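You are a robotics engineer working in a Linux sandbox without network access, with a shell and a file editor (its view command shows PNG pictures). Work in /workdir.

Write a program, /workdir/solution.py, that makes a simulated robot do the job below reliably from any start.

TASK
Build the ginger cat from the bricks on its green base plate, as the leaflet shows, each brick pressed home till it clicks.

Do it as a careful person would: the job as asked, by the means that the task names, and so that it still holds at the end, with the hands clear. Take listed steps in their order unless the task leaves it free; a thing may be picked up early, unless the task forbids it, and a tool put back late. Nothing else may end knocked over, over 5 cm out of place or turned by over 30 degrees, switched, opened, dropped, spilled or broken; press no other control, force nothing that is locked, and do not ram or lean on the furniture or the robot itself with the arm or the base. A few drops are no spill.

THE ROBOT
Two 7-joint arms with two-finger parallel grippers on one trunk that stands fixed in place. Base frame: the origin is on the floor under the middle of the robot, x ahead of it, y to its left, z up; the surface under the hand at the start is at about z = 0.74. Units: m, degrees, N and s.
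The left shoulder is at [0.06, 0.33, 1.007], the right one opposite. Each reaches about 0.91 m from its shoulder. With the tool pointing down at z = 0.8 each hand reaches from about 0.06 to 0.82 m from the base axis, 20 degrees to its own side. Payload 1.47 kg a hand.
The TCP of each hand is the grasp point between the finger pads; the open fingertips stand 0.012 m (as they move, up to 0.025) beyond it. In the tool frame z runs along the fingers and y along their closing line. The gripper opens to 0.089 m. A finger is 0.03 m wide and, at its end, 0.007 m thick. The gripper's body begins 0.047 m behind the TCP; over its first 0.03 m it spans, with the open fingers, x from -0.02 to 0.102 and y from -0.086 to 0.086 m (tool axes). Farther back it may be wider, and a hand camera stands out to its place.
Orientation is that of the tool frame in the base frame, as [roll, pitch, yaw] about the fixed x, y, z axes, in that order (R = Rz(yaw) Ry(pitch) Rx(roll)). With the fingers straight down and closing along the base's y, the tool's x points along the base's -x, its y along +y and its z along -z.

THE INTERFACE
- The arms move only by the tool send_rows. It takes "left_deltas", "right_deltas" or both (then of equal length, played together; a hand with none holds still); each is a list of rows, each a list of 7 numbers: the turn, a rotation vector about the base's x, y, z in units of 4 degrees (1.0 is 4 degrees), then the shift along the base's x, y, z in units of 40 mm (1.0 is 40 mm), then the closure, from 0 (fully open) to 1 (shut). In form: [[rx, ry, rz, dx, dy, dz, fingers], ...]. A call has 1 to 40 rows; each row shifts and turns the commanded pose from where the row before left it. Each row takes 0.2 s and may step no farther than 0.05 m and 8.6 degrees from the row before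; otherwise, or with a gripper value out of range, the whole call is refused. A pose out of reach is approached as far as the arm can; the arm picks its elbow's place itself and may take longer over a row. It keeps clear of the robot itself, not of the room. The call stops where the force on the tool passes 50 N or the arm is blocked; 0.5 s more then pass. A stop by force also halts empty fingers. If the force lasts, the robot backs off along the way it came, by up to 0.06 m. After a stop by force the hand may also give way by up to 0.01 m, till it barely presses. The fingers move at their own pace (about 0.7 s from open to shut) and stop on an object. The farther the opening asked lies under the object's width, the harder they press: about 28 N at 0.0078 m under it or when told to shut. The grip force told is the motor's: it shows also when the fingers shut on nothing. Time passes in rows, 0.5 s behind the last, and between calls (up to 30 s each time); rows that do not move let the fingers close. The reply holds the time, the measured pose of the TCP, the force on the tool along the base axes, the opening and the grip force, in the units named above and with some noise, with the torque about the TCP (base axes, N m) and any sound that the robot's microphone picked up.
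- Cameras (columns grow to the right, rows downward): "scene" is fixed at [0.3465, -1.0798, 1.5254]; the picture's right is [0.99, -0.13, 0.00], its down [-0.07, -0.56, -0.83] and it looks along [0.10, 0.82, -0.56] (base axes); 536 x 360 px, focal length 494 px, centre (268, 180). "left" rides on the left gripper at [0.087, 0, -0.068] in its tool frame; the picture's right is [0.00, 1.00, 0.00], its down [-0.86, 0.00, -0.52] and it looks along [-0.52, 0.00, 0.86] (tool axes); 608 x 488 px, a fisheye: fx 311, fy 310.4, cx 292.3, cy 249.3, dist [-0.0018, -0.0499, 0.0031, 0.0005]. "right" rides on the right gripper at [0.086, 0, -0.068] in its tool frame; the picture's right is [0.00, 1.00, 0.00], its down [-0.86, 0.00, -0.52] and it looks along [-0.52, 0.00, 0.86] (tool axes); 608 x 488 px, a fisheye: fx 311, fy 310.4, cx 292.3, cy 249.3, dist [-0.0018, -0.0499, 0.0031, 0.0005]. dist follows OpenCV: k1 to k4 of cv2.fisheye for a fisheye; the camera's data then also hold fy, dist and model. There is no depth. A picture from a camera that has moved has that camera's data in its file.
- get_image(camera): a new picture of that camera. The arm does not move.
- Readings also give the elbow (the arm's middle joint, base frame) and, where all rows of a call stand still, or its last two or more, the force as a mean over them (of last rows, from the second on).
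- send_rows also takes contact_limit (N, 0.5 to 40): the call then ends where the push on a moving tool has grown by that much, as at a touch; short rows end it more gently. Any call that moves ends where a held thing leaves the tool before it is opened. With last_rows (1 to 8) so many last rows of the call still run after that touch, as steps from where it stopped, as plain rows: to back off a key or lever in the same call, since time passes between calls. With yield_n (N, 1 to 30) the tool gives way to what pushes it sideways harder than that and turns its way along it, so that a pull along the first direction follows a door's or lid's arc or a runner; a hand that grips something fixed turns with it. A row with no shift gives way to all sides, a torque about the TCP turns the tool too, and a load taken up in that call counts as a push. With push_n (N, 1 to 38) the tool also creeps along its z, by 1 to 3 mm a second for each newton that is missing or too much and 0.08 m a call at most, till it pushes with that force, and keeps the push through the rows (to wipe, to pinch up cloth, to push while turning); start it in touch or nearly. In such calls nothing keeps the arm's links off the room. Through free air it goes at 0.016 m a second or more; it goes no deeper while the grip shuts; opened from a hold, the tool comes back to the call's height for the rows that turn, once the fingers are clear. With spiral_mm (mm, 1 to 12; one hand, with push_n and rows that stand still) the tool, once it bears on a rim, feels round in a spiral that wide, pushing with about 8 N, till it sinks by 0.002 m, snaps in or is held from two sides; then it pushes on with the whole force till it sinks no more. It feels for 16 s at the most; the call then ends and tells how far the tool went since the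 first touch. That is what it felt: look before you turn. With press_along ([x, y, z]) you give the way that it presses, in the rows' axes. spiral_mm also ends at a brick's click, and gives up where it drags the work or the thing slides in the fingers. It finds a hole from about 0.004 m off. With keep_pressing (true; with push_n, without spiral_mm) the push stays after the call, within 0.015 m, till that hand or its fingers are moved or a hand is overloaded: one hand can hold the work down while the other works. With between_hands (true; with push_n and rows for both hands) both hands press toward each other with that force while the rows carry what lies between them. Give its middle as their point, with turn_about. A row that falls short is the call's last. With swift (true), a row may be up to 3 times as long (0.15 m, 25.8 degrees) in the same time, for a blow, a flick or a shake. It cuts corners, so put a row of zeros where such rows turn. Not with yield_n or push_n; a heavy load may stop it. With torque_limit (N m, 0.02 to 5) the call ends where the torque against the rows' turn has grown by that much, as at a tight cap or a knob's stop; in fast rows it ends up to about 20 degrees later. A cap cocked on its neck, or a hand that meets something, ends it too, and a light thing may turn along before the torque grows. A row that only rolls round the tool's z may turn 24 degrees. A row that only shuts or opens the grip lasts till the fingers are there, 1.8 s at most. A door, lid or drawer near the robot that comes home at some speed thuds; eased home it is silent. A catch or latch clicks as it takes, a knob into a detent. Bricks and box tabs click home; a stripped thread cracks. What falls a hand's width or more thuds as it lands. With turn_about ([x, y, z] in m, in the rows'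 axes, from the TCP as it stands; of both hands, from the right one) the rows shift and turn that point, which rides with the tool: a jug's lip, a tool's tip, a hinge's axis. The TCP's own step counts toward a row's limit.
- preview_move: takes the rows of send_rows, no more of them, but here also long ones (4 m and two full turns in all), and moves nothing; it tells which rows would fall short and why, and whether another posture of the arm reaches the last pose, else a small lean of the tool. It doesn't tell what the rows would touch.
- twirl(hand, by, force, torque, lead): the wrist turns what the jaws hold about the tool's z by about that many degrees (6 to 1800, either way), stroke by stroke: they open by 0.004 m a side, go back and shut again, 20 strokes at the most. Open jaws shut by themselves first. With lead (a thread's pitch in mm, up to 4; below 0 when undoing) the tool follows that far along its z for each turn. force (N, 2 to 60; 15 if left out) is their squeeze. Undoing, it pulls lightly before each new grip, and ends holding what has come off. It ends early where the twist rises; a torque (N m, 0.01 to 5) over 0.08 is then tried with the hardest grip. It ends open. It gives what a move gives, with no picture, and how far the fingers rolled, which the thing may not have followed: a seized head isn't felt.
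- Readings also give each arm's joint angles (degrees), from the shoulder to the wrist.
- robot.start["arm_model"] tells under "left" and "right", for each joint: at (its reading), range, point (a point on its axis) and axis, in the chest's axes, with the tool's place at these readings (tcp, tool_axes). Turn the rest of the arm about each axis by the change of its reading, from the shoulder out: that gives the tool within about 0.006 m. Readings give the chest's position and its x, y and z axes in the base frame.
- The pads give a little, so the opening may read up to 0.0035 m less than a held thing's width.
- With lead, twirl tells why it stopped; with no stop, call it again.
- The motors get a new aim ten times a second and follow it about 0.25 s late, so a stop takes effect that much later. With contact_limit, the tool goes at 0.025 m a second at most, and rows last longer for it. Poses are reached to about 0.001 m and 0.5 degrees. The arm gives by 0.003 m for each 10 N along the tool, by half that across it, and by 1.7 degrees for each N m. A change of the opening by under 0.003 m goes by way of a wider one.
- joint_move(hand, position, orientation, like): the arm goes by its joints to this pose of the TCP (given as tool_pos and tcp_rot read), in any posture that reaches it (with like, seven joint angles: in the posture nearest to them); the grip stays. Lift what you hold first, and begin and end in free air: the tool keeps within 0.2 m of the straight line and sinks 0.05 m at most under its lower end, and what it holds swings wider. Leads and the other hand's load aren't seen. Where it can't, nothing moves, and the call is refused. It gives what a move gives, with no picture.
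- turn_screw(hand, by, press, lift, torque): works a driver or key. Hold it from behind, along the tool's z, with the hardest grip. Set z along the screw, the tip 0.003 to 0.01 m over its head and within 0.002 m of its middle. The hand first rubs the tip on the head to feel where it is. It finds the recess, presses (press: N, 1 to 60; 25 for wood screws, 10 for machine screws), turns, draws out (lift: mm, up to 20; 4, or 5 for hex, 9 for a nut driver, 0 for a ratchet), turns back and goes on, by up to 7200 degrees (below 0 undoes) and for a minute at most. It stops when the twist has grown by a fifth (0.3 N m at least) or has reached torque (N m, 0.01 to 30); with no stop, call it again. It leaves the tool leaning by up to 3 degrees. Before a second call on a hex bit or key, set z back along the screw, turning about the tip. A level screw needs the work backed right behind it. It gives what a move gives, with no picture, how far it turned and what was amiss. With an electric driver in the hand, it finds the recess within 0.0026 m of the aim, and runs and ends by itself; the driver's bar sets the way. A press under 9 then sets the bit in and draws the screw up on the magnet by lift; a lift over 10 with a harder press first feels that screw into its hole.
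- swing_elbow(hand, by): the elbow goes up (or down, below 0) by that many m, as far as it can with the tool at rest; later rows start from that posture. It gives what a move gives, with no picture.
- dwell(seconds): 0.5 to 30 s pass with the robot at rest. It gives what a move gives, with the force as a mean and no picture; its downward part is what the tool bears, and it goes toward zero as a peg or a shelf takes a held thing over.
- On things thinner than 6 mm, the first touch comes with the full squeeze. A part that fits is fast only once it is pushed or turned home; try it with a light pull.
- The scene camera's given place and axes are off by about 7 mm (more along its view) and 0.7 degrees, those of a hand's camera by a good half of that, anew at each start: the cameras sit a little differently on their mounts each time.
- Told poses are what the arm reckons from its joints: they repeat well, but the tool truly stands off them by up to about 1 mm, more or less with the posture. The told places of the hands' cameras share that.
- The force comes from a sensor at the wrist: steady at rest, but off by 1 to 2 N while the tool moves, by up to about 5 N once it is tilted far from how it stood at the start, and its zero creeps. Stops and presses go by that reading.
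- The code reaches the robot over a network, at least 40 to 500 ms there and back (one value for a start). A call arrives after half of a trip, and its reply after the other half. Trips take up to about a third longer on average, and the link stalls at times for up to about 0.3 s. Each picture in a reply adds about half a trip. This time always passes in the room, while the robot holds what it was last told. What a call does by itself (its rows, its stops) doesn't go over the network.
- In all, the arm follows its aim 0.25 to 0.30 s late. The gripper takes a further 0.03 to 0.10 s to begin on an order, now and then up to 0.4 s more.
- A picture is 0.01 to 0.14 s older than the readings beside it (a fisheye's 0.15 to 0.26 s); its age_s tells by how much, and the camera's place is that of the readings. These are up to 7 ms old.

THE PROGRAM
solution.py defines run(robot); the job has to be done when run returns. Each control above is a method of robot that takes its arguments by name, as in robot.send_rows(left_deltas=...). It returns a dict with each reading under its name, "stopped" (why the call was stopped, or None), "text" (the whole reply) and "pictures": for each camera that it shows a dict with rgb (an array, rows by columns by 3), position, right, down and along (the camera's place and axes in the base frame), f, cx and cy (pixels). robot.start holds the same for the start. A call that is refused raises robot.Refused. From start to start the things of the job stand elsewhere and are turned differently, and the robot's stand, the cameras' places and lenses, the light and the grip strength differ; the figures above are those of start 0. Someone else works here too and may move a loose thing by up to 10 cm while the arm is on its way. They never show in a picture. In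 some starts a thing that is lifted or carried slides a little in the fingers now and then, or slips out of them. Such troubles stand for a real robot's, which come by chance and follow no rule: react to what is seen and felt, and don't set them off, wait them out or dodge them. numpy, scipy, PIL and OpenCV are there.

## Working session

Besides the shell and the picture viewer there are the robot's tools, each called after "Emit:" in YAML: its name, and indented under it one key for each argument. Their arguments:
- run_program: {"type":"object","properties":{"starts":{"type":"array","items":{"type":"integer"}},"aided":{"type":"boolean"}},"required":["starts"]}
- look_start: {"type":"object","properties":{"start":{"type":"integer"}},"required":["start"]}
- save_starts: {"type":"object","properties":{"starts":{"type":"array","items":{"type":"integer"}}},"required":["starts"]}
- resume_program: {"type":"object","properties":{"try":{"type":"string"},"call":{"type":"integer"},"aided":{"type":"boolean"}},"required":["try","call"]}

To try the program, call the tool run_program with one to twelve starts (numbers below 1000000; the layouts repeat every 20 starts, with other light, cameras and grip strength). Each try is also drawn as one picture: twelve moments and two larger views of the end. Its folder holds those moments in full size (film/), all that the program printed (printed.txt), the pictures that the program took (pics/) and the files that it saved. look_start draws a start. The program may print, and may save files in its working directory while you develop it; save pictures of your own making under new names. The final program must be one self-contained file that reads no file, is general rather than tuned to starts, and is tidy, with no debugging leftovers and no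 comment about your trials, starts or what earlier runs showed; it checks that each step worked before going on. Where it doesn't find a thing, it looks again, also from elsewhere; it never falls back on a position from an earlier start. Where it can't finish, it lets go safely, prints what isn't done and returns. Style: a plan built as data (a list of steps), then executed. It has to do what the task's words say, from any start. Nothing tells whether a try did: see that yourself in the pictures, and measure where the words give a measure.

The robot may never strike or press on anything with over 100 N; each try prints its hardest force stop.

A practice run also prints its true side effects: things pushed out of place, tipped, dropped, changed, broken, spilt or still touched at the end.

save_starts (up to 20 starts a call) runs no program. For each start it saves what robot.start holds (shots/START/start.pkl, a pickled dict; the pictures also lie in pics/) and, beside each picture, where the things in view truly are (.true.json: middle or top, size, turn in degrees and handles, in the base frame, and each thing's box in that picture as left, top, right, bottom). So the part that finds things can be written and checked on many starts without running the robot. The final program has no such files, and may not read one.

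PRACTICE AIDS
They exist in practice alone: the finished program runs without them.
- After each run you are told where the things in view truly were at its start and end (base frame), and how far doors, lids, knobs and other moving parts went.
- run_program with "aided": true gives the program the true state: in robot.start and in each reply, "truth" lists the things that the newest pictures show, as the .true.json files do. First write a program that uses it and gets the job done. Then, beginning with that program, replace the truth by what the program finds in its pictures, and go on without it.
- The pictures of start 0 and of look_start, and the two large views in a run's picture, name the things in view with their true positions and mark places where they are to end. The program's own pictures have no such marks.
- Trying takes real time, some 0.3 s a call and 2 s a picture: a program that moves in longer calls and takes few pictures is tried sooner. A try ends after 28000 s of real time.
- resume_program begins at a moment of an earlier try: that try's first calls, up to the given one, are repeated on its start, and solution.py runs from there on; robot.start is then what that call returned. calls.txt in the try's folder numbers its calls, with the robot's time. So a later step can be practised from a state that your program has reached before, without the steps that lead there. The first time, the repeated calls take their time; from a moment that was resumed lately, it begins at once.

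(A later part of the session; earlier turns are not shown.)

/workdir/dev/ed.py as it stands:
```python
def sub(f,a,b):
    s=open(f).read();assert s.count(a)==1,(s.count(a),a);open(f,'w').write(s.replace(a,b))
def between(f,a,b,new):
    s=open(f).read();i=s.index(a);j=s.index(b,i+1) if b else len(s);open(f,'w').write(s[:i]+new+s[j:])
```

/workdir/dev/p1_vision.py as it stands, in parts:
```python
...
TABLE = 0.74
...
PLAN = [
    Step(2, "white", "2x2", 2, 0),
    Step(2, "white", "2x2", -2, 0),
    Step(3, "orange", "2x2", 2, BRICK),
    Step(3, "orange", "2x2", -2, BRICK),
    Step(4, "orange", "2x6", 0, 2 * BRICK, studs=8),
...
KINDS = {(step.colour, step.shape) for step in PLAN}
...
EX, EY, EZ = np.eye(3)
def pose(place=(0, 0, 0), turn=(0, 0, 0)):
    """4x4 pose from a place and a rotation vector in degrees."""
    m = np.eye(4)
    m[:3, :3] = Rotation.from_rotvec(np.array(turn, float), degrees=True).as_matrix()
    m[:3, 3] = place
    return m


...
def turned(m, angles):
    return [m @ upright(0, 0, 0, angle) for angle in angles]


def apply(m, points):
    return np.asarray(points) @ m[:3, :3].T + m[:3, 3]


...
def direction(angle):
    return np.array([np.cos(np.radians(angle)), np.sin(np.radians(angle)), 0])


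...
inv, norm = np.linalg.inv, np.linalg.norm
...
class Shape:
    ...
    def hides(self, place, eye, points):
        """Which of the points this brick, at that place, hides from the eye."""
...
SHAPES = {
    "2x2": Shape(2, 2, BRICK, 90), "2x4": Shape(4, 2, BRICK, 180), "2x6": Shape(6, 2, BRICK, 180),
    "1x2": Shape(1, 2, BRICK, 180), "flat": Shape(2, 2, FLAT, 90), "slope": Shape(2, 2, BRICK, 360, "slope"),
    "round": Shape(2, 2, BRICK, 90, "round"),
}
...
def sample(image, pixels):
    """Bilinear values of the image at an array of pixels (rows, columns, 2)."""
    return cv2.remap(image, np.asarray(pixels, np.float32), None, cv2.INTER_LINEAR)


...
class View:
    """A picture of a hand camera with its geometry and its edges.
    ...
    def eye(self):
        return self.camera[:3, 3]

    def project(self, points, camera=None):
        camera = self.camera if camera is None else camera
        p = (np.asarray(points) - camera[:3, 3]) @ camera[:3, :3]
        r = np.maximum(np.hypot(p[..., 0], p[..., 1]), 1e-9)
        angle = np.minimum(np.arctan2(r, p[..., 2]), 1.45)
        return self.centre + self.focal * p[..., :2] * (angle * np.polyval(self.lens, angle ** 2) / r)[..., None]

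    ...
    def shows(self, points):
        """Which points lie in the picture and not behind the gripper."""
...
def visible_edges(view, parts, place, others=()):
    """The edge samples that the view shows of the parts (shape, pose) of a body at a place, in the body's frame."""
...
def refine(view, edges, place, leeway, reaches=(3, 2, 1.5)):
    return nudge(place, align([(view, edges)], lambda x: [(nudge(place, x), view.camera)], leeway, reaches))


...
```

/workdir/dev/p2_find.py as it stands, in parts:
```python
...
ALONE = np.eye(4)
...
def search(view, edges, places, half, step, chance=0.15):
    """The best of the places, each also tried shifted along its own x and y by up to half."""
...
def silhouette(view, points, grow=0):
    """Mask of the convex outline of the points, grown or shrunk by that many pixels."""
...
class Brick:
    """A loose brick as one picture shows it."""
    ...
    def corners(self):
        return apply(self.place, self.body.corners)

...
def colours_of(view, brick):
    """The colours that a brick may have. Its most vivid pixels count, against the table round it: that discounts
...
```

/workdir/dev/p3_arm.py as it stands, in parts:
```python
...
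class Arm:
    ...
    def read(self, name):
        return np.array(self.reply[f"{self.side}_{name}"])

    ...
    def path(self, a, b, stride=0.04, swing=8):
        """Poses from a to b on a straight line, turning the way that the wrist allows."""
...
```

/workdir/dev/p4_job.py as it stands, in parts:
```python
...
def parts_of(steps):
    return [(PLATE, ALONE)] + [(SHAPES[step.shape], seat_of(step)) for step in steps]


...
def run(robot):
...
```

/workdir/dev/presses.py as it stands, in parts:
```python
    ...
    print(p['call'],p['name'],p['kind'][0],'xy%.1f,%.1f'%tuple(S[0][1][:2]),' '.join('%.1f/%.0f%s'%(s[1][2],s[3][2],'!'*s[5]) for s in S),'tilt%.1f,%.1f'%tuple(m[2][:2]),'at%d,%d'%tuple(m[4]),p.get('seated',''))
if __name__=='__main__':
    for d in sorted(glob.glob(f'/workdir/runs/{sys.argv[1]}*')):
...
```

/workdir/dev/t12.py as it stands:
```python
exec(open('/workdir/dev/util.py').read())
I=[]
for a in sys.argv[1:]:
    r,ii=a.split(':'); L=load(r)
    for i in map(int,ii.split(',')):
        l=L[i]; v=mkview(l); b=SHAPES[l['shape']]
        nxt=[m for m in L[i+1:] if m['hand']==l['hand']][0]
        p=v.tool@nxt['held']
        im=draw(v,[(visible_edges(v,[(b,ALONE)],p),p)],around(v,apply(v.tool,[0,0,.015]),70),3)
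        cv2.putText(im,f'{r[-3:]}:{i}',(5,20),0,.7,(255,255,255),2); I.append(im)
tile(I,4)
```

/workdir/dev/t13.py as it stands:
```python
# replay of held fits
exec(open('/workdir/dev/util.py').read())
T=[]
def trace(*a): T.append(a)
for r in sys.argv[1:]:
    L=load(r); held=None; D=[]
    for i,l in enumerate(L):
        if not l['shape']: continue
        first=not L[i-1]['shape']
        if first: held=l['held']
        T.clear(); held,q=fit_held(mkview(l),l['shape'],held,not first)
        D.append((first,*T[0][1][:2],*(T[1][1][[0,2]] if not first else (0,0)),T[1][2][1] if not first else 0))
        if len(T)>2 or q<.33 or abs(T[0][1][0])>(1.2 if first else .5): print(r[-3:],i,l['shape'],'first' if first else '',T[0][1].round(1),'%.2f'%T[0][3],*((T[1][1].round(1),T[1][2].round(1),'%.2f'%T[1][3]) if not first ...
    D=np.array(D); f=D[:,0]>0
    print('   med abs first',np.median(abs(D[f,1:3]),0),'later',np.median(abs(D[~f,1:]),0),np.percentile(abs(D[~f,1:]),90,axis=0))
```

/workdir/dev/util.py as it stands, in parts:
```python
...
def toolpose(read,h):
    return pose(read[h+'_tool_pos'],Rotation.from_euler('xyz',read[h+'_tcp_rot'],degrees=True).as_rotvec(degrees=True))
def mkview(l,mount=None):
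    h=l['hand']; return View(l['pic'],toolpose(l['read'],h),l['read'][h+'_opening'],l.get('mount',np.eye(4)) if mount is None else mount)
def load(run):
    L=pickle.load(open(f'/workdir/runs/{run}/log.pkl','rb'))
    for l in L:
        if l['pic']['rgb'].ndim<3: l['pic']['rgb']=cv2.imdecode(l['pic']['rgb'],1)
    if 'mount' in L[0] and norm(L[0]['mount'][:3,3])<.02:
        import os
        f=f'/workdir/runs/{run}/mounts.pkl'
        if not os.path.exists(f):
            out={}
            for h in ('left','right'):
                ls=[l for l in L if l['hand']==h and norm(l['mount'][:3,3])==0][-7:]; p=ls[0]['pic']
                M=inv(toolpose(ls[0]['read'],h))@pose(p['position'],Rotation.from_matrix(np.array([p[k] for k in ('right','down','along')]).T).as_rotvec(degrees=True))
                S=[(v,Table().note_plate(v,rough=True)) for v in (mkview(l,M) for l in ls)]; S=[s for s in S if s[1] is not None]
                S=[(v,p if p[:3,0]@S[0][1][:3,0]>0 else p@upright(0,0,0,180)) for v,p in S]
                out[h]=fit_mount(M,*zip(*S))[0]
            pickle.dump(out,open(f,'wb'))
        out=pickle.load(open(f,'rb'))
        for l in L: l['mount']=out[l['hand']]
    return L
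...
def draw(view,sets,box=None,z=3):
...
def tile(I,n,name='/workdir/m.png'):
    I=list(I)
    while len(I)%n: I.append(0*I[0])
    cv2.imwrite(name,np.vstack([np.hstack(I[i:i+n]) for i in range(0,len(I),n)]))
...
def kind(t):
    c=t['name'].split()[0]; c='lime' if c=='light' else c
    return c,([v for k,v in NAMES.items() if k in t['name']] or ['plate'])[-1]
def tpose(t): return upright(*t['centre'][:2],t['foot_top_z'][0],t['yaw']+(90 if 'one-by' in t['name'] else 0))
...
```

View /workdir/m.png

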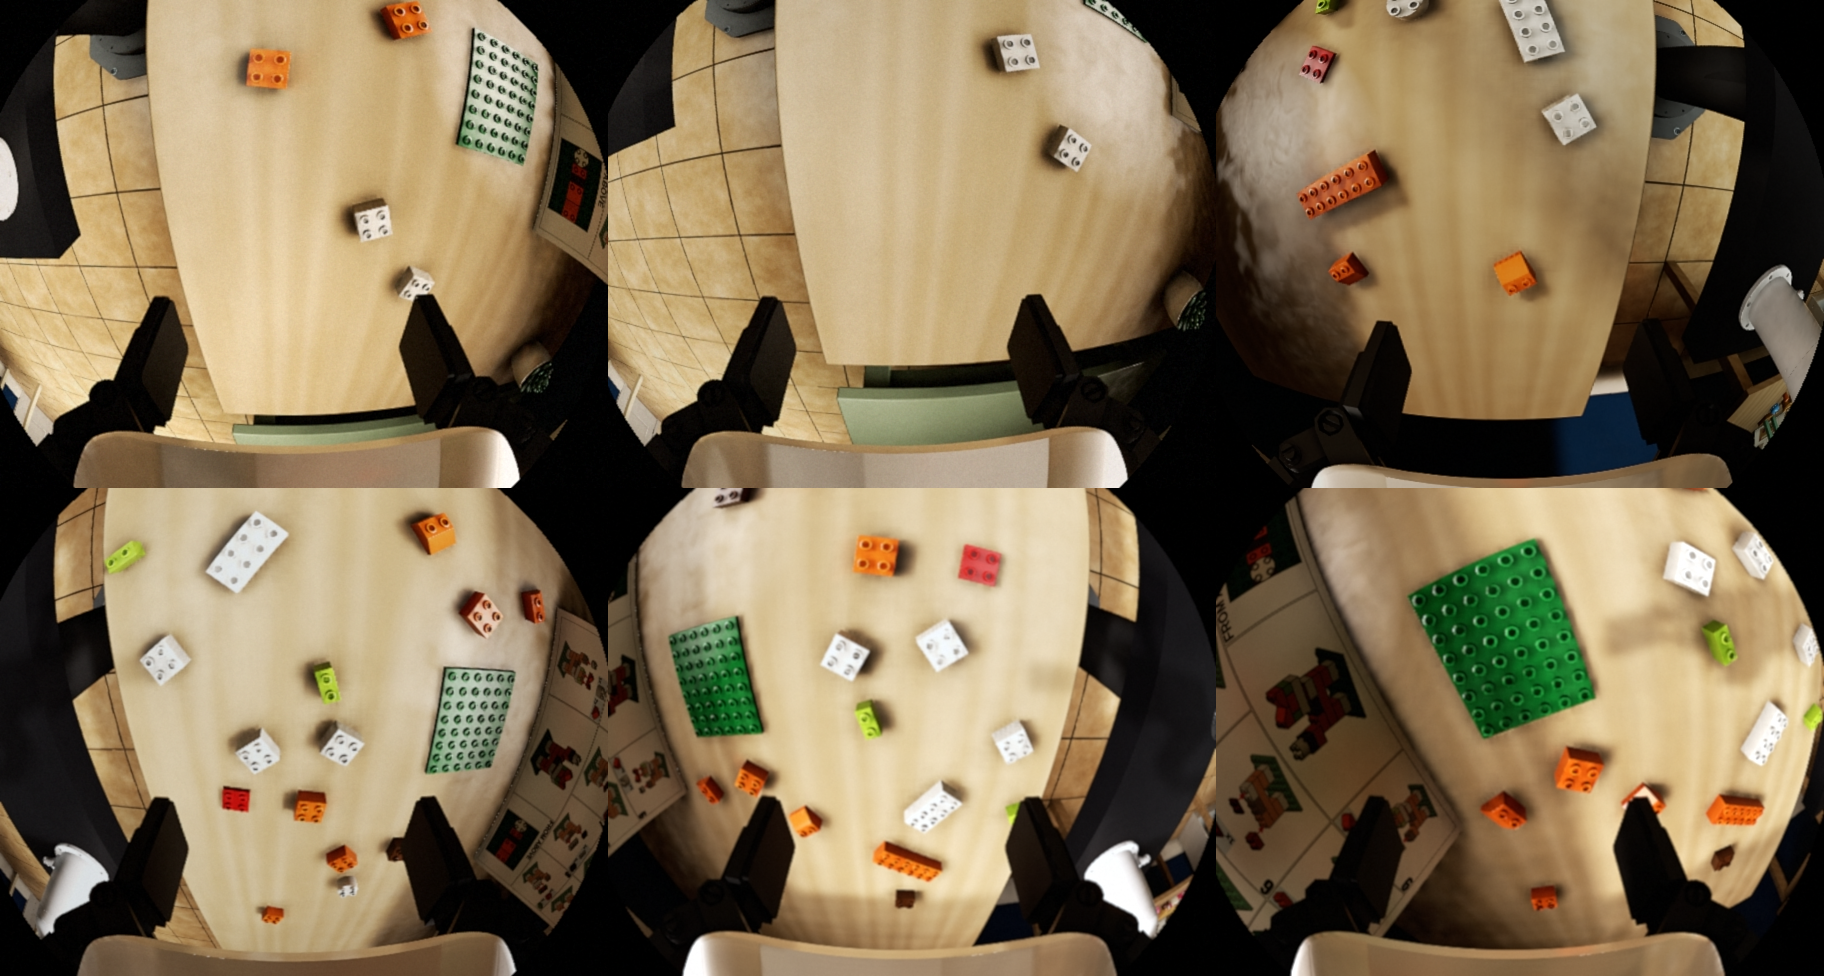

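```bash
cd /workdir
cat > dev/mkcol.py <<'E'
exec(open('/workdir/dev/util.py').read())
import json,os
def layout(n):
    out={}
    for f in glob.glob(f'/workdir/shots/*/pics/*.true.json'):
        if int(f.split('/')[3])%20==n%20:
            for t in json.load(open(f))['things']:
                if 'brick' in t['name'] or 'building' in t['name']: out[(t['name'],round(t['centre'][0],2),round(t['centre'][1],2))]=t
    return list(out.values())
def crop(v,b,k,tag):
    u,w=v.project(b.middle).astype(int); x0,y0=max(u-130,0),max(w-130,0)
    r=int(norm(v.project(b.corners)-(u,w),axis=1).max()+.03*311/b.distance)+4; x0,y0=max(u-r,0),max(w-r,0)
    return dict(kind=k,tag=tag,place=b.place,camera=v.camera,tool=v.tool,opening=v.opening,focal=v.focal,centre=v.centre,lens=v.lens,at=(y0,x0),rgb=v.rgb[y0:w+r,x0:u+r].copy(),agreement=b.agreement)
def harvest(v,T,tag,half):
    out=[]
    for t in T:
        k=kind(t); p=tpose(t); p[2,3]=TABLE; body=SHAPES[k[1]]; s=v.eye-p[:3,3]
        if norm(s[:2])>1.45*s[2] or v.shows(apply(p,body.corners)).mean()<.85: continue
        place=search(v,body.edges[::2],turned(p,range(0,body.symmetry,90)),(half,half),.0015)
        b=Brick(v,k[1],refine(v,visible_edges(v,[(body,ALONE)],place),place,(.003,.003,.0003,0,0,5)))
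        if b.agreement>.33 and b.studs>.18: out.append(crop(v,b,k,tag))
    return out
for r in sys.argv[1:]:
    f=f'/workdir/dev/col_{r}.pkl'
    if os.path.exists(f): continue
    out=[]
    if r.isdigit():
        s=pickle.load(open(f'/workdir/shots/{r}/start.pkl','rb'))
        for h in ('left','right'):
            p=s['pictures'][h]; t=toolpose(s,h)
            v=View(p,t,.089,inv(t)@pose(p['position'],Rotation.from_matrix(np.array([p[k] for k in ('right','down','along')]).T).as_rotvec(degrees=True)))
            out+=harvest(v,[t for t in json.load(open(f'/workdir/shots/{r}/pics/000_{h}.true.json'))['things'] if 'brick' in t['name'] or 'building' in t['name']],(r,h),.016)
    else:
        L=load(r); n=int(r.split('start')[1]); T=layout(n); last=None
        for i,l in enumerate(L):
            if l.get('shape'): continue
            v=mkview(l)
            if any(norm(v.eye-e)<.004 for e in (last or [])): continue
            last=(last or [])+[v.eye]
            tt=T if l['plate'] is None or not l['built'] else [t for t in T if not any(s.hides(l['plate']@m,v.eye,apply(tpose(t),SHAPES[kind(t)[1]].corners)).any() for s,m in parts_of(PLAN[:l['built']])[1:])]
            out+=harvest(v,tt,(r,i),.004)
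    pickle.dump(out,open(f,'wb')); print(r,len(out),end='; ')
E
ls shots; (OMP_NUM_THREADS=1 python dev/mkcol.py 013_start100 013_start101 013_start102 013_start103 > /tmp/o1 2>&1 &); OMP_NUM_THREADS=1 python dev/mkcol.py 013_start105 013_start108 013_start109 013_start111; sleep 5; cat /tmp/o1
```

```text
0
1
10
11
12
13
14
15
16
17
18
19
2
3
4
5
6
7
8
9
013_start105 130; 013_start108 131; 013_start109 145; 013_start111 125; 013_start100 136; 013_start101 169; 013_start102 140; 013_start103 135; 
```

Emit:
save_starts:
  starts: [200,201,202,203,204,205,206,207,208,209,210,211,212,213,214,215,216,217,218,219]

```text
shots/200: start.pkl, pics/000_scene.true.json, pics/000_right.true.json, pics/000_left.true.json
shots/201: start.pkl, pics/000_scene.true.json, pics/000_right.true.json, pics/000_left.true.json
shots/202: start.pkl, pics/000_scene.true.json, pics/000_right.true.json, pics/000_left.true.json
shots/203: start.pkl, pics/000_scene.true.json, pics/000_right.true.json, pics/000_left.true.json
shots/204: start.pkl, pics/000_scene.true.json, pics/000_right.true.json, pics/000_left.true.json
shots/205: start.pkl, pics/000_scene.true.json, pics/000_right.true.json, pics/000_left.true.json
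shots/206: start.pkl, pics/000_scene.true.json, pics/000_right.true.json, pics/000_left.true.json
shots/207: start.pkl, pics/000_scene.true.json, pics/000_right.true.json, pics/000_left.true.json
shots/208: start.pkl, pics/000_scene.true.json, pics/000_right.true.json, pics/000_left.true.json
shots/209: start.pkl, pics/000_scene.true.json, pics/000_right.true.json, pics/000_left.true.json
shots/210: start.pkl, pics/000_scene.true.json, pics/000_right.true.json, pics/000_left.true.json
shots/211: start.pkl, pics/000_scene.true.json, pics/000_right.true.json, pics/000_left.true.json
shots/212: start.pkl, pics/000_scene.true.json, pics/000_right.true.json, pics/000_left.true.json
shots/213: start.pkl, pics/000_scene.true.json, pics/000_right.true.json, pics/000_left.true.json
shots/214: start.pkl, pics/000_scene.true.json, pics/000_right.true.json, pics/000_left.true.json
shots/215: start.pkl, pics/000_scene.true.json, pics/000_right.true.json, pics/000_left.true.json
shots/216: start.pkl, pics/000_scene.true.json, pics/000_right.true.json, pics/000_left.true.json
shots/217: start.pkl, pics/000_scene.true.json, pics/000_right.true.json, pics/000_left.true.json
shots/218: start.pkl, pics/000_scene.true.json, pics/000_right.true.json, pics/000_left.true.json
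shots/219: start.pkl, pics/000_scene.true.json, pics/000_right.true.json, pics/000_left.true.json
```

```bash
cd /workdir; python - <<'E'
import pickle
m=pickle.load(open('/workdir/dev/mounts.pkl','rb')); print(list(m)[:3]); print(m[list(m)[0]])
E
sed -n 1,13p dev/t5.py | cut -c1-200; (OMP_NUM_THREADS=1 python dev/mkcol.py $(seq 0 19) > /tmp/o1 2>&1 &); OMP_NUM_THREADS=1 python dev/mkcol.py $(seq 200 219); sleep 3; cat /tmp/o1
```

```text
[0, 1, 2]
({'left': array([[ 0.99995266, -0.00879388,  0.00416392, -0.00365046],
       [ 0.00880815,  0.99995535, -0.0034218 , -0.00185606],
       [-0.00413365,  0.00345831,  0.99998548, -0.00299878],
       [ 0.        ,  0.        ,  0.        ,  1.        ]]), 'right': array([[ 0.99999149, -0.0025651 , -0.00323235, -0.00246714],
       [ 0.00255818,  0.99999443, -0.00214497, -0.00192235],
       [ 0.00323784,  0.00213668,  0.99999248, -0.01029304],
       [ 0.        ,  0.        ,  0.        ,  1.        ]])}, array([[ 9.81987674e-01, -1.88800809e-01, -7.37991358e-03,
         7.92475891e-01],
       [ 1.88805538e-01,  9.82014494e-01, -5.68742467e-05,
        -3.21474489e-02],
       [ 7.25792001e-03, -1.33751874e-03,  9.99972766e-01,
         7.43301045e-01],
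       [ 0.00000000e+00,  0.00000000e+00,  0.00000000e+00,
         1.00000000e+00]]))
from util import *
M=pickle.load(open('/workdir/dev/mounts.pkl','rb'))
for s in map(int,sys.argv[1:]):
    L=load(f'008_start{s}');Ms,F=M[s];out=[];t0=time.time()
    for i,l in enumerate(L):
        P0=tpose(L[0]['truth'][0])
        for t in l['truth']:
            if kind(t)[1]=='plate': P0=tpose(t)
        v=mkview(l,Ms[l['hand']])
        B=find_bricks(v,[(PLATE,P0),(LEAFLET,F)])
        out.append([{k:x for k,x in b.__dict__.items() if k!='body'} for b in B])
    print(s,round((time.time()-t0)/len(L),1))
    pickle.dump(out,open(f'/tmp/B{s}.pkl','wb'))
200 15; 201 14; 202 19; 203 15; 204 18; 205 19; 206 18; 207 14; 208 11; 209 14; 210 14; 211 14; 212 16; 213 13; 214 15; 215 16; 216 17; 217 7; 218 24; 219 13; 0 9; 1 17; 2 15; 3 11; 4 15; 5 17; 6 14; 7 12; 8 13; 9 10; 10 18; 11 16; 12 16; 13 8; 14 18; 15 17; 16 14; 17 16; 18 24; 19 14; 
```

```bash
cd /workdir && python - <<'E'
exec(open('/workdir/dev/ed.py').read())
sub('/workdir/dev/util.py',"    if 'mount' in L[0] and","""    if run.startswith('008'):
        Ms=pickle.load(open('/workdir/dev/mounts.pkl','rb'))[int(run[9:])][0]
        for l in L:
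            p=l['pic']; l.update(plate=None,built=0,mount=inv(toolpose(l['read'],l['hand']))@pose(p['position'],Rotation.from_matrix(np.array([p[k] for k in ('right','down','along')]).T).as_rotvec(degrees=True))@Ms[l['hand']])
    if 'mount' in L[0] and""")
E
(OMP_NUM_THREADS=1 python dev/mkcol.py 008_start{0,1,2,3,5} > /tmp/o1 2>&1 &); OMP_NUM_THREADS=1 python dev/mkcol.py 008_start{6,10,11,14,15}; sleep 5; cat /tmp/o1
cat > dev/colutil.py <<'E'
exec(open('/workdir/dev/util.py').read())
C=[c for f in sorted(glob.glob('/workdir/dev/col_*.pkl')) for c in pickle.load(open(f,'rb'))]
def revive(c):
    v=View.__new__(View); vars(v).update({k:c[k] for k in ('camera','tool','opening','focal','centre','lens')})
    v.rgb=np.zeros((488,608,3),np.uint8); y,x=c['at']; h,w=c['rgb'].shape[:2]; v.rgb[y:y+h,x:x+w]=c['rgb']
    b=Brick.__new__(Brick); b.shape=c['kind'][1]; b.body=SHAPES[b.shape]; b.place=c['place']; b.distance=norm(v.eye-b.middle)
    return v,b
def sheet(cs,notes=None,n=12):
    I=[]
    for k,c in enumerate(cs):
        h,w=c['rgb'].shape[:2]
        im=cv2.resize(c['rgb'][h//7:-h//7,w//7:-w//7,::-1],(120,120),interpolation=cv2.INTER_CUBIC); cv2.putText(im,c['kind'][0][:3]+' '+(notes[k] if notes else ''),(2,12),0,.45,(255,0,0),1); I.append(im)
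    tile(I,n)
E
cat > /tmp/a.py <<'E'
exec(open('/workdir/dev/colutil.py').read())
bad=[(c,g) for c in C for g in [colours_of(*revive(c))] if c['kind'][0] not in g]
print(len(C),len(bad),Counter((c['kind'][0],tuple(g)) for c,g in bad))
sheet([b[0] for b in bad][:96],[','.join(x[:3] for x in b[1]) for b in bad])
E
OMP_NUM_THREADS=1 python /tmp/a.py
```

```text
008_start6 44; 008_start10 57; 008_start11 52; 008_start14 52; 008_start15 53; 008_start0 51; 008_start1 56; 008_start2 53; 008_start3 43; 008_start5 51; 2223 33 Counter({('white', ('brown',)): 20, ('white', ('orange',)): 5, ('orange', ('brown',)): 3, ('red', ('orange',)): 2, ('lime', ('orange',)): 1, ('red', ('brown',)): 1, ('lime', ('white',)): 1})
```

View /workdir/m.png

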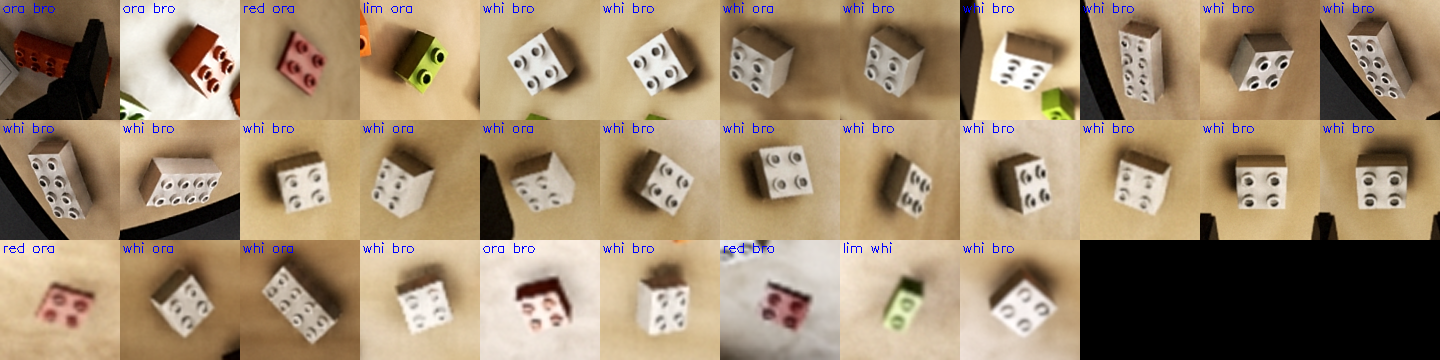

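```bash
cd /workdir && cat > dev/col1.py <<'E'
exec(open('/workdir/dev/colutil.py').read())
from scipy.optimize import minimize
NAMES_=['white','lime','orange','red','brown']
def tones(v,b):
    ring = b.middle * (1, 1, 0) + [(b.body.half.max() + 0.02) * direction(t) + TABLE * EZ for t in range(0, 360, 10)]
    ring = ring[v.shows(ring) & ~b.body.hides(b.place, v.eye, ring)]
    sm=cv2.GaussianBlur(v.rgb,(0,0),.6)
    around=sample(sm,v.project(ring)[None])[0]
    cs=b.corners; top=cs[b.body.corners[:,2]>.002]
    T=sm[silhouette(v,top,-1)]; W=sm[silhouette(v,cs,-1)]
    if len(T)<8: T=W
    def band(P,a,b):
        P=P[np.argsort(P.sum(1,dtype=int))]; return P[int(a*len(P)):int(b*len(P))+1].mean(0)
    return dict(td=band(T,0,.15),tl=band(T,.15,.4),tm=band(T,.4,.8),wd=band(W,0,.15),wl=band(W,.15,.4),wm=band(W,.4,.8),ta=band(around,.4,.9))
F=[tones(*revive(c)) for c in C]; y=np.array([NAMES_.index(c['kind'][0]) for c in C])
allowed=np.array([[(n,c['kind'][1]) in KINDS or True for n in NAMES_] for c in C])
grp=np.unique([c['tag'][0] for c in C],return_inverse=True)[1]%6
def train(X,y,lam):
    def f(w):
        W=w.reshape(X.shape[1],5); z=X@W; z-=z.max(1,keepdims=True); p=np.exp(z); p/=p.sum(1,keepdims=True)
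        g=p.copy(); g[np.arange(len(y)),y]-=1; R=W.copy(); R[-1]*=.01
        return -np.log(p[np.arange(len(y)),y]+1e-300).sum()+lam*(R*W).sum(),(X.T@g+2*lam*R).ravel()
    return minimize(f,np.zeros(X.shape[1]*5),jac=True,method='L-BFGS-B',options=dict(maxiter=3000)).x.reshape(-1,5)
def test(keys,fn,lam):
    X=np.array([np.r_[fn(np.concatenate([f[k] for k in keys])),1] for f in F]); Z=np.zeros((len(y),5))
    for g in range(6): Z[grp==g]=X[grp==g]@train(X[grp!=g],y[grp!=g],lam)
    m=Z[np.arange(len(y)),y]-np.where(np.eye(5)[y]>0,-99,Z).max(1)
    print(keys,lam,'wrong',(m<0).sum(),'<-2',(m<-2).sum(),'<2',(m<2).sum(),dict(Counter((NAMES_[a][:3],NAMES_[b][:3]) for a,b in zip(y[m<0],Z.argmax(1)[m<0]))))
    return X,Z,m
if __name__=='__main__':
  for fn,lam in ((lambda x:np.log((x+12)/128),.01),(lambda x:x/64-2,.01)):
    for keys in (['td','tm'],['td','tm','ta'],['wd','wm','ta'],['wd','wl','wm','ta'],['td','tm','wd','ta'],['td','tl','tm','wd','wl','wm','ta']): test(keys,fn,lam)
E
OMP_NUM_THREADS=1 python dev/col1.py
```

```text
['td', 'tm'] 0.01 wrong 20 <-2 6 <2 57 {('bro', 'ora'): 3, ('bro', 'whi'): 8, ('ora', 'bro'): 2, ('whi', 'bro'): 2, ('red', 'ora'): 1, ('lim', 'whi'): 2, ('ora', 'whi'): 2}
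['td', 'tm', 'ta'] 0.01 wrong 4 <-2 2 <2 22 {('ora', 'bro'): 1, ('whi', 'bro'): 1, ('ora', 'whi'): 2}
['wd', 'wm', 'ta'] 0.01 wrong 7 <-2 4 <2 25 {('ora', 'whi'): 1, ('bro', 'whi'): 3, ('ora', 'bro'): 1, ('whi', 'bro'): 2}
['wd', 'wl', 'wm', 'ta'] 0.01 wrong 7 <-2 3 <2 18 {('ora', 'whi'): 1, ('bro', 'whi'): 2, ('ora', 'bro'): 2, ('whi', 'bro'): 2}
['td', 'tm', 'wd', 'ta'] 0.01 wrong 6 <-2 2 <2 18 {('ora', 'whi'): 1, ('bro', 'whi'): 3, ('ora', 'bro'): 1, ('whi', 'bro'): 1}
['td', 'tl', 'tm', 'wd', 'wl', 'wm', 'ta'] 0.01 wrong 5 <-2 3 <2 13 {('ora', 'whi'): 1, ('bro', 'whi'): 2, ('ora', 'bro'): 1, ('whi', 'bro'): 1}
['td', 'tm'] 0.01 wrong 13 <-2 4 <2 56 {('bro', 'ora'): 3, ('ora', 'bro'): 2, ('ora', 'red'): 2, ('red', 'ora'): 1, ('bro', 'whi'): 3, ('ora', 'whi'): 1, ('whi', 'bro'): 1}
['td', 'tm', 'ta'] 0.01 wrong 3 <-2 1 <2 13 {('ora', 'red'): 1, ('ora', 'bro'): 1, ('ora', 'whi'): 1}
['wd', 'wm', 'ta'] 0.01 wrong 8 <-2 6 <2 22 {('ora', 'whi'): 1, ('bro', 'whi'): 3, ('ora', 'red'): 1, ('ora', 'bro'): 1, ('whi', 'bro'): 2}
['wd', 'wl', 'wm', 'ta'] 0.01 wrong 8 <-2 4 <2 17 {('ora', 'whi'): 1, ('bro', 'whi'): 2, ('ora', 'red'): 1, ('ora', 'bro'): 2, ('whi', 'bro'): 2}
['td', 'tm', 'wd', 'ta'] 0.01 wrong 6 <-2 1 <2 16 {('ora', 'whi'): 2, ('bro', 'whi'): 1, ('ora', 'red'): 2, ('ora', 'bro'): 1}
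['td', 'tl', 'tm', 'wd', 'wl', 'wm', 'ta'] 0.01 wrong 4 <-2 2 <2 11 {('ora', 'whi'): 1, ('bro', 'whi'): 1, ('ora', 'bro'): 1, ('whi', 'bro'): 1}
```

```bash
cd /workdir && cat > /tmp/a.py <<'E'
__name__='x'
exec(open('/workdir/dev/col1.py').read())
for lam in (.03,.1): X,Z,m=test(['td','tm','ta'],lambda x:x/64-2,lam)
W=train(X,y,.03); W-=W.mean(1,keepdims=True)
A=W[:9].T/64*100; b=W[9]-2*W[:9].sum(0)
A=A.round(1); mu=(X[:,:9].mean(0)+2)*.64; b=(b+(W[:9].T/64*100-A)@mu).round(1)
Z=((X[:,:9]+2)*.64)@A.T+b; print((Z.argmax(1)!=y).sum())
for n,a,c in zip(NAMES_,A,b): print(f'    "{n}": {tuple(map(float,(*a,c)))},')
E
OMP_NUM_THREADS=1 python /tmp/a.py; python dev/presses.py 013_start105 "87<c<370" | cut -c1-170; python dev/presses.py 013_start108 "225<c<283" | cut -c1-170; awk -F/ '$1>=225 && $1<=250' runs/013_start108/trace.txt | grep -v " \. [0-9]\|gap" | cut -c1-140; awk -F/ '$1>=145 && $1<=153' runs/013_start108/trace.txt | cut -c1-140
```

```text
['td', 'tm', 'ta'] 0.03 wrong 4 <-2 1 <2 17 {('ora', 'red'): 1, ('ora', 'bro'): 1, ('ora', 'whi'): 2}
['td', 'tm', 'ta'] 0.1 wrong 5 <-2 2 <2 29 {('ora', 'red'): 2, ('ora', 'bro'): 1, ('ora', 'whi'): 2}
1
    "white": (-3.5, 1.8, 2.9, 0.9, 4.2, 5.3, -1.5, -3.0, -6.2, 2.4),
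    "lime": (-3.6, 8.8, -5.8, -2.5, 9.6, -7.6, -0.9, -0.1, 1.4, 0.3),
    "orange": (2.9, 0.5, -2.3, 7.1, 2.3, -9.1, -5.4, -4.2, 7.4, 2.5),
    "red": (5.1, -9.7, 4.2, 4.6, -15.9, 8.8, -0.2, 3.0, -0.2, -2.0),
    "brown": (-0.9, -1.4, 0.9, -10.0, -0.1, 2.6, 7.9, 4.3, -2.4, -3.3),
013_start105
105/26 w2x22 p xy-0.5,0.2 4.0/1 4.0/3 4.1/6 4.0/10 4.1/16 4.1/19 4.1/20 4.0/4 tilt1.1,-0.7 at-1,-10 
118/27 w2x22 p xy-0.1,-0.0 4.0/-0 3.9/4 4.0/6 3.9/11 3.8/15 3.8/19 3.8/20 3.8/3 tilt1.1,-0.7 at-2,-9 
131/28 w2x22 p xy-0.3,1.0 4.1/2 4.1/3 4.1/7 4.2/9 4.1/17 4.0/18 4.0/21 4.1/4 tilt1.1,-0.7 at-2,-10 
144/29 w2x22 p xy0.6,0.4 3.8/1 3.8/3 3.7/7 3.7/11 3.7/16 3.8/19 3.8/21 3.7/3 tilt1.2,-0.4 at-6,-7 
157/30 w2x22 p xy0.7,0.3 3.7/2 3.7/2 3.6/8 3.8/10 3.7/16 3.7/20 3.7/20 3.7/3 tilt1.0,-0.2 at-7,-7 
170/31 w2x22 p xy-0.5,0.2 3.9/0 3.8/3 3.8/7 3.7/10 3.8/16 3.9/19 3.9/19 3.8/3 tilt1.1,-0.5 at0,-7 
183/32 w2x22 p xy-0.3,0.3 4.2/-0 3.9/4 3.9/6 3.9/12 3.9/14 4.0/19 4.0/20 4.0/4 tilt1.1,-0.5 at-4,-7 
221/38 w2x22 p xy0.5,-0.2 3.7/1 3.4/3 3.2/7 2.8/11 0.1/11! 0.1/3 tilt0.6,-0.1 at-6,-18 left cam-x [0.72 0.31 -0.06] [0.29 0.24 0.44]
250/44 o2x23 p xy0.4,0.2 3.1/0 3.0/2 2.9/7 2.9/10 3.0/16 2.9/20 2.9/20 2.8/3 tilt0.9,-0.0 at11,-11 
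263/45 o2x23 p xy-0.5,0.3 3.1/0 2.9/3 2.8/7 2.8/11 2.9/16 2.8/19 2.8/20 2.7/4 tilt0.8,-0.1 at9,-6 
276/46 o2x23 p xy0.3,0.1 3.0/0 2.1/2 1.6/8 1.3/10 -1.1/13 -1.1/19 -1.1/20 -1.1/3 tilt0.8,0.1 at12,-11 right cam-x [1.46 -0.39 -1.03] [0.15 -0.01 -0.76]
293/48 o2x23 t xy-0.7,0.6 2.6/0 0.7/-0 -1.1/5! -1.1/3 tilt0.5,0.3 at-1,12 
316/52 o2x23 p xy0.4,-0.1 3.9/1 3.8/4 3.8/6 3.8/12 3.9/16 3.9/19 3.8/21 3.8/3 tilt1.0,-0.5 at-6,-6 
329/53 o2x23 p xy0.3,1.4 4.0/2 4.0/4 3.9/6 4.0/12 4.0/15 4.0/21 4.0/20 4.0/3 tilt0.9,-0.4 at-5,-5 
342/54 o2x23 p xy0.7,0.6 4.0/3 4.0/3 4.0/6 3.9/12 3.9/15 3.9/20 3.9/20 3.2/2 tilt1.0,-0.4 at-8,-9 left cam-x [0.96 0.57 3.26] [0.07 0.18 0.43]
362/57 o2x23 t xy0.1,0.6 2.9/0 2.1/3 1.7/6 -1.7/9! -1.6/4 tilt0.8,-0.1 at-5,4 
013_start108
244/47 o2x64 p xy-0.2,0.2 7.3/8 7.3/4 7.3/5 4.2/8 3.9/22 3.8/27 3.7/32 4.1/4 tilt0.9,1.0 at9,-4 right cam-x [2.32 -2.03 4.28] [0.09 -0.52 0.29]
261/49 o2x64 t xy0.4,0.8 3.9/2 3.9/3 3.6/8 3.6/12 3.4/17 3.4/24 3.3/26 3.9/0 tilt0.7,0.5 at-23,3 
273/49 o2x64 t xy0.7,0.5 3.6/0 3.7/4 3.7/6 3.8/12 3.8/18 3.9/23 3.8/25 3.7/4 tilt0.9,0.6 at38,5 
225/43 == orange 2x6 of panel 4
227/43 way 6.95 right (orange 2x6) [0.366 0.033 0.749] twist 248 149 lean 7.02e-15 -7
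228/43 elbow right [-63.00 -50.00 104.00 115.00 49.00 68.00 33.00] [0.367 0.036 0.825]
229/43    -> [-106.00 -19.00 156.00 119.00 6.00 51.00 63.00] [0.21 -0.01 0.23] 440
231/44 close-up [0.41 1.05 0.01] 0.0772 0.632 room 0.00346
234/44 gripped 0.0328 27.8 [0.20 -0.30 0.30] [-0.03 -0.05 -0.73] [-0.30 -0.11 0.10]
235/45 held [-1.53 1.44 0.01] [-0.01 -0.00 0.09] 0.327
237/45 elbow right [-101.00 -0.00 141.00 141.00 -0.00 38.00 -31.00] [0.368 -0.070 0.832]
238/45    -> [-101.00 -0.00 141.00 141.00 -0.00 38.00 -31.00] [0.158 -0.269 0.800] 454
240/46 held [-1.17 -0.60 -0.02] [0.00 0.05 -0.30] 0.333
240/46    free [2.44 -1.15 -2.70] [-0.00 -0.02 -0.20] 0.364
240/46 plate (0.683) ([369.53 -68.70 739.84] -109 [-0.11 0.09])
243/47 held [-0.08 -0.16 -0.00] [-0.00 0.05 -0.04] 0.336
243/47    free [3.16 -0.66 -2.30] [-0.02 -0.13 0.07] 0.368
243/47 plate (0.7) ([369.68 -68.33 740.05] -109 [-0.12 0.08])
244/47      . hover [0.32 0.89 8.46] [0.39 -0.09 0.09] J (-100 -2 141 142 1 37 -33) t 460 534
245/47      . edge [0.35 -0.16 7.56] [0.39 -0.09 0.09]
246/47      . edge [-0.11 0.18 7.36] [0.49 0.01 0.09]
247/47      . touch [-0.16 0.23 7.27] [0.59 0.11 -0.01] F [2.38 -1.73 8.20] at (-1 8)
145/27    gap [-1.08 0.38 0.91] [-0.18 0.09 -0.33]
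146/27    gap [-0.07 1.31 0.63] [-0.10 0.14 -0.13]
147/28 held [-1.04 -0.13 -0.03] [0.01 -0.02 -0.16] 0.575
147/28    free [-0.18 -0.14 -0.97] [0.02 0.06 -0.15] 0.618
147/28 plate (0.685) ([372.40 -68.00 739.68] -108 [-0.15 0.01])
148/28    gap [-0.37 0.26 0.43] [-0.22 0.17 -0.40]
150/29 held [0.72 -0.41 -0.00] [-0.00 -0.02 -0.08] 0.597
150/29    free [1.22 -0.44 -0.44] [-0.03 -0.21 -0.17] 0.61
150/29 plate (0.69) ([372.16 -67.91 739.75] -108 [-0.15 0.01])
151/29      . hover [-0.37 -0.37 8.66] [-0.10 -0.17 -0.05] J (19 1 19 147 -1 32 -35) t 296 365
152/29      . edge [0.83 -0.51 7.76] [-0.10 -0.17 -0.05]
153/29      . edge [-1.24 0.71 6.76] [-0.10 -0.17 -0.05]
153/29 == orange 2x2 of panel 3
```

```bash
cd /workdir && cat > dev/t11.py <<'E'
exec(open('/workdir/dev/util.py').read())
I=[]
for a in sys.argv[1:]:
    r,ii=a.split(':'); L=load(r)
    for i in map(int,ii.split(',')):
        l=L[i]; v=mkview(l)
        im=draw(v,[],around(v,apply(v.tool,[0.015,0,.035]),105),2)
        cv2.putText(im,f'{r[-3:]}:{i}',(5,20),0,.7,(255,0,0),2); I.append(im)
tile(I,4)
E
grep -n "askew" runs/013_start102/printed.txt >/dev/null; awk -F/ '($1>=428 && $1<=447) || ($1>=678 && $1<=698)' runs/013_start102/trace.txt | grep "held\|==" | cut -c1-100;  OMP_NUM_THREADS=1 python dev/t11.py 013_start108:44,45,47,48 013_start102:78,82,116,159 013_start105:25,26 013_start109:123 013_start103:126
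```

```text
430/78 held [2.11 0.80 -0.00] [0.00 0.01 0.09] 0.213
430/78 == red flat of panel 6
433/79 held [0.79 -0.17 -0.01] [-0.00 0.01 -0.07] 0.611
444/81 held [0.22 -1.95 -0.00] [0.00 0.03 -0.02] 0.597
447/82 held [1.28 0.81 -0.00] [-0.00 -0.01 -0.14] 0.252
447/82 == red flat of panel 6
678/116 held [-0.15 -0.75 -0.02] [0.00 -0.01 0.01] 0.407
681/117 held [2.25 0.75 -0.00] [0.00 -0.01 -0.21] 0.221
681/117 == brown 2x2 of panel 7
684/118 held [1.15 -0.17 -0.02] [0.00 -0.00 0.13] 0.438
695/120 held [0.29 -0.85 -0.00] [0.00 -0.01 0.31] 0.431
698/121 held [1.55 0.78 0.01] [0.00 -0.00 -0.35] 0.241
698/121 == brown 2x2 of panel 7
```

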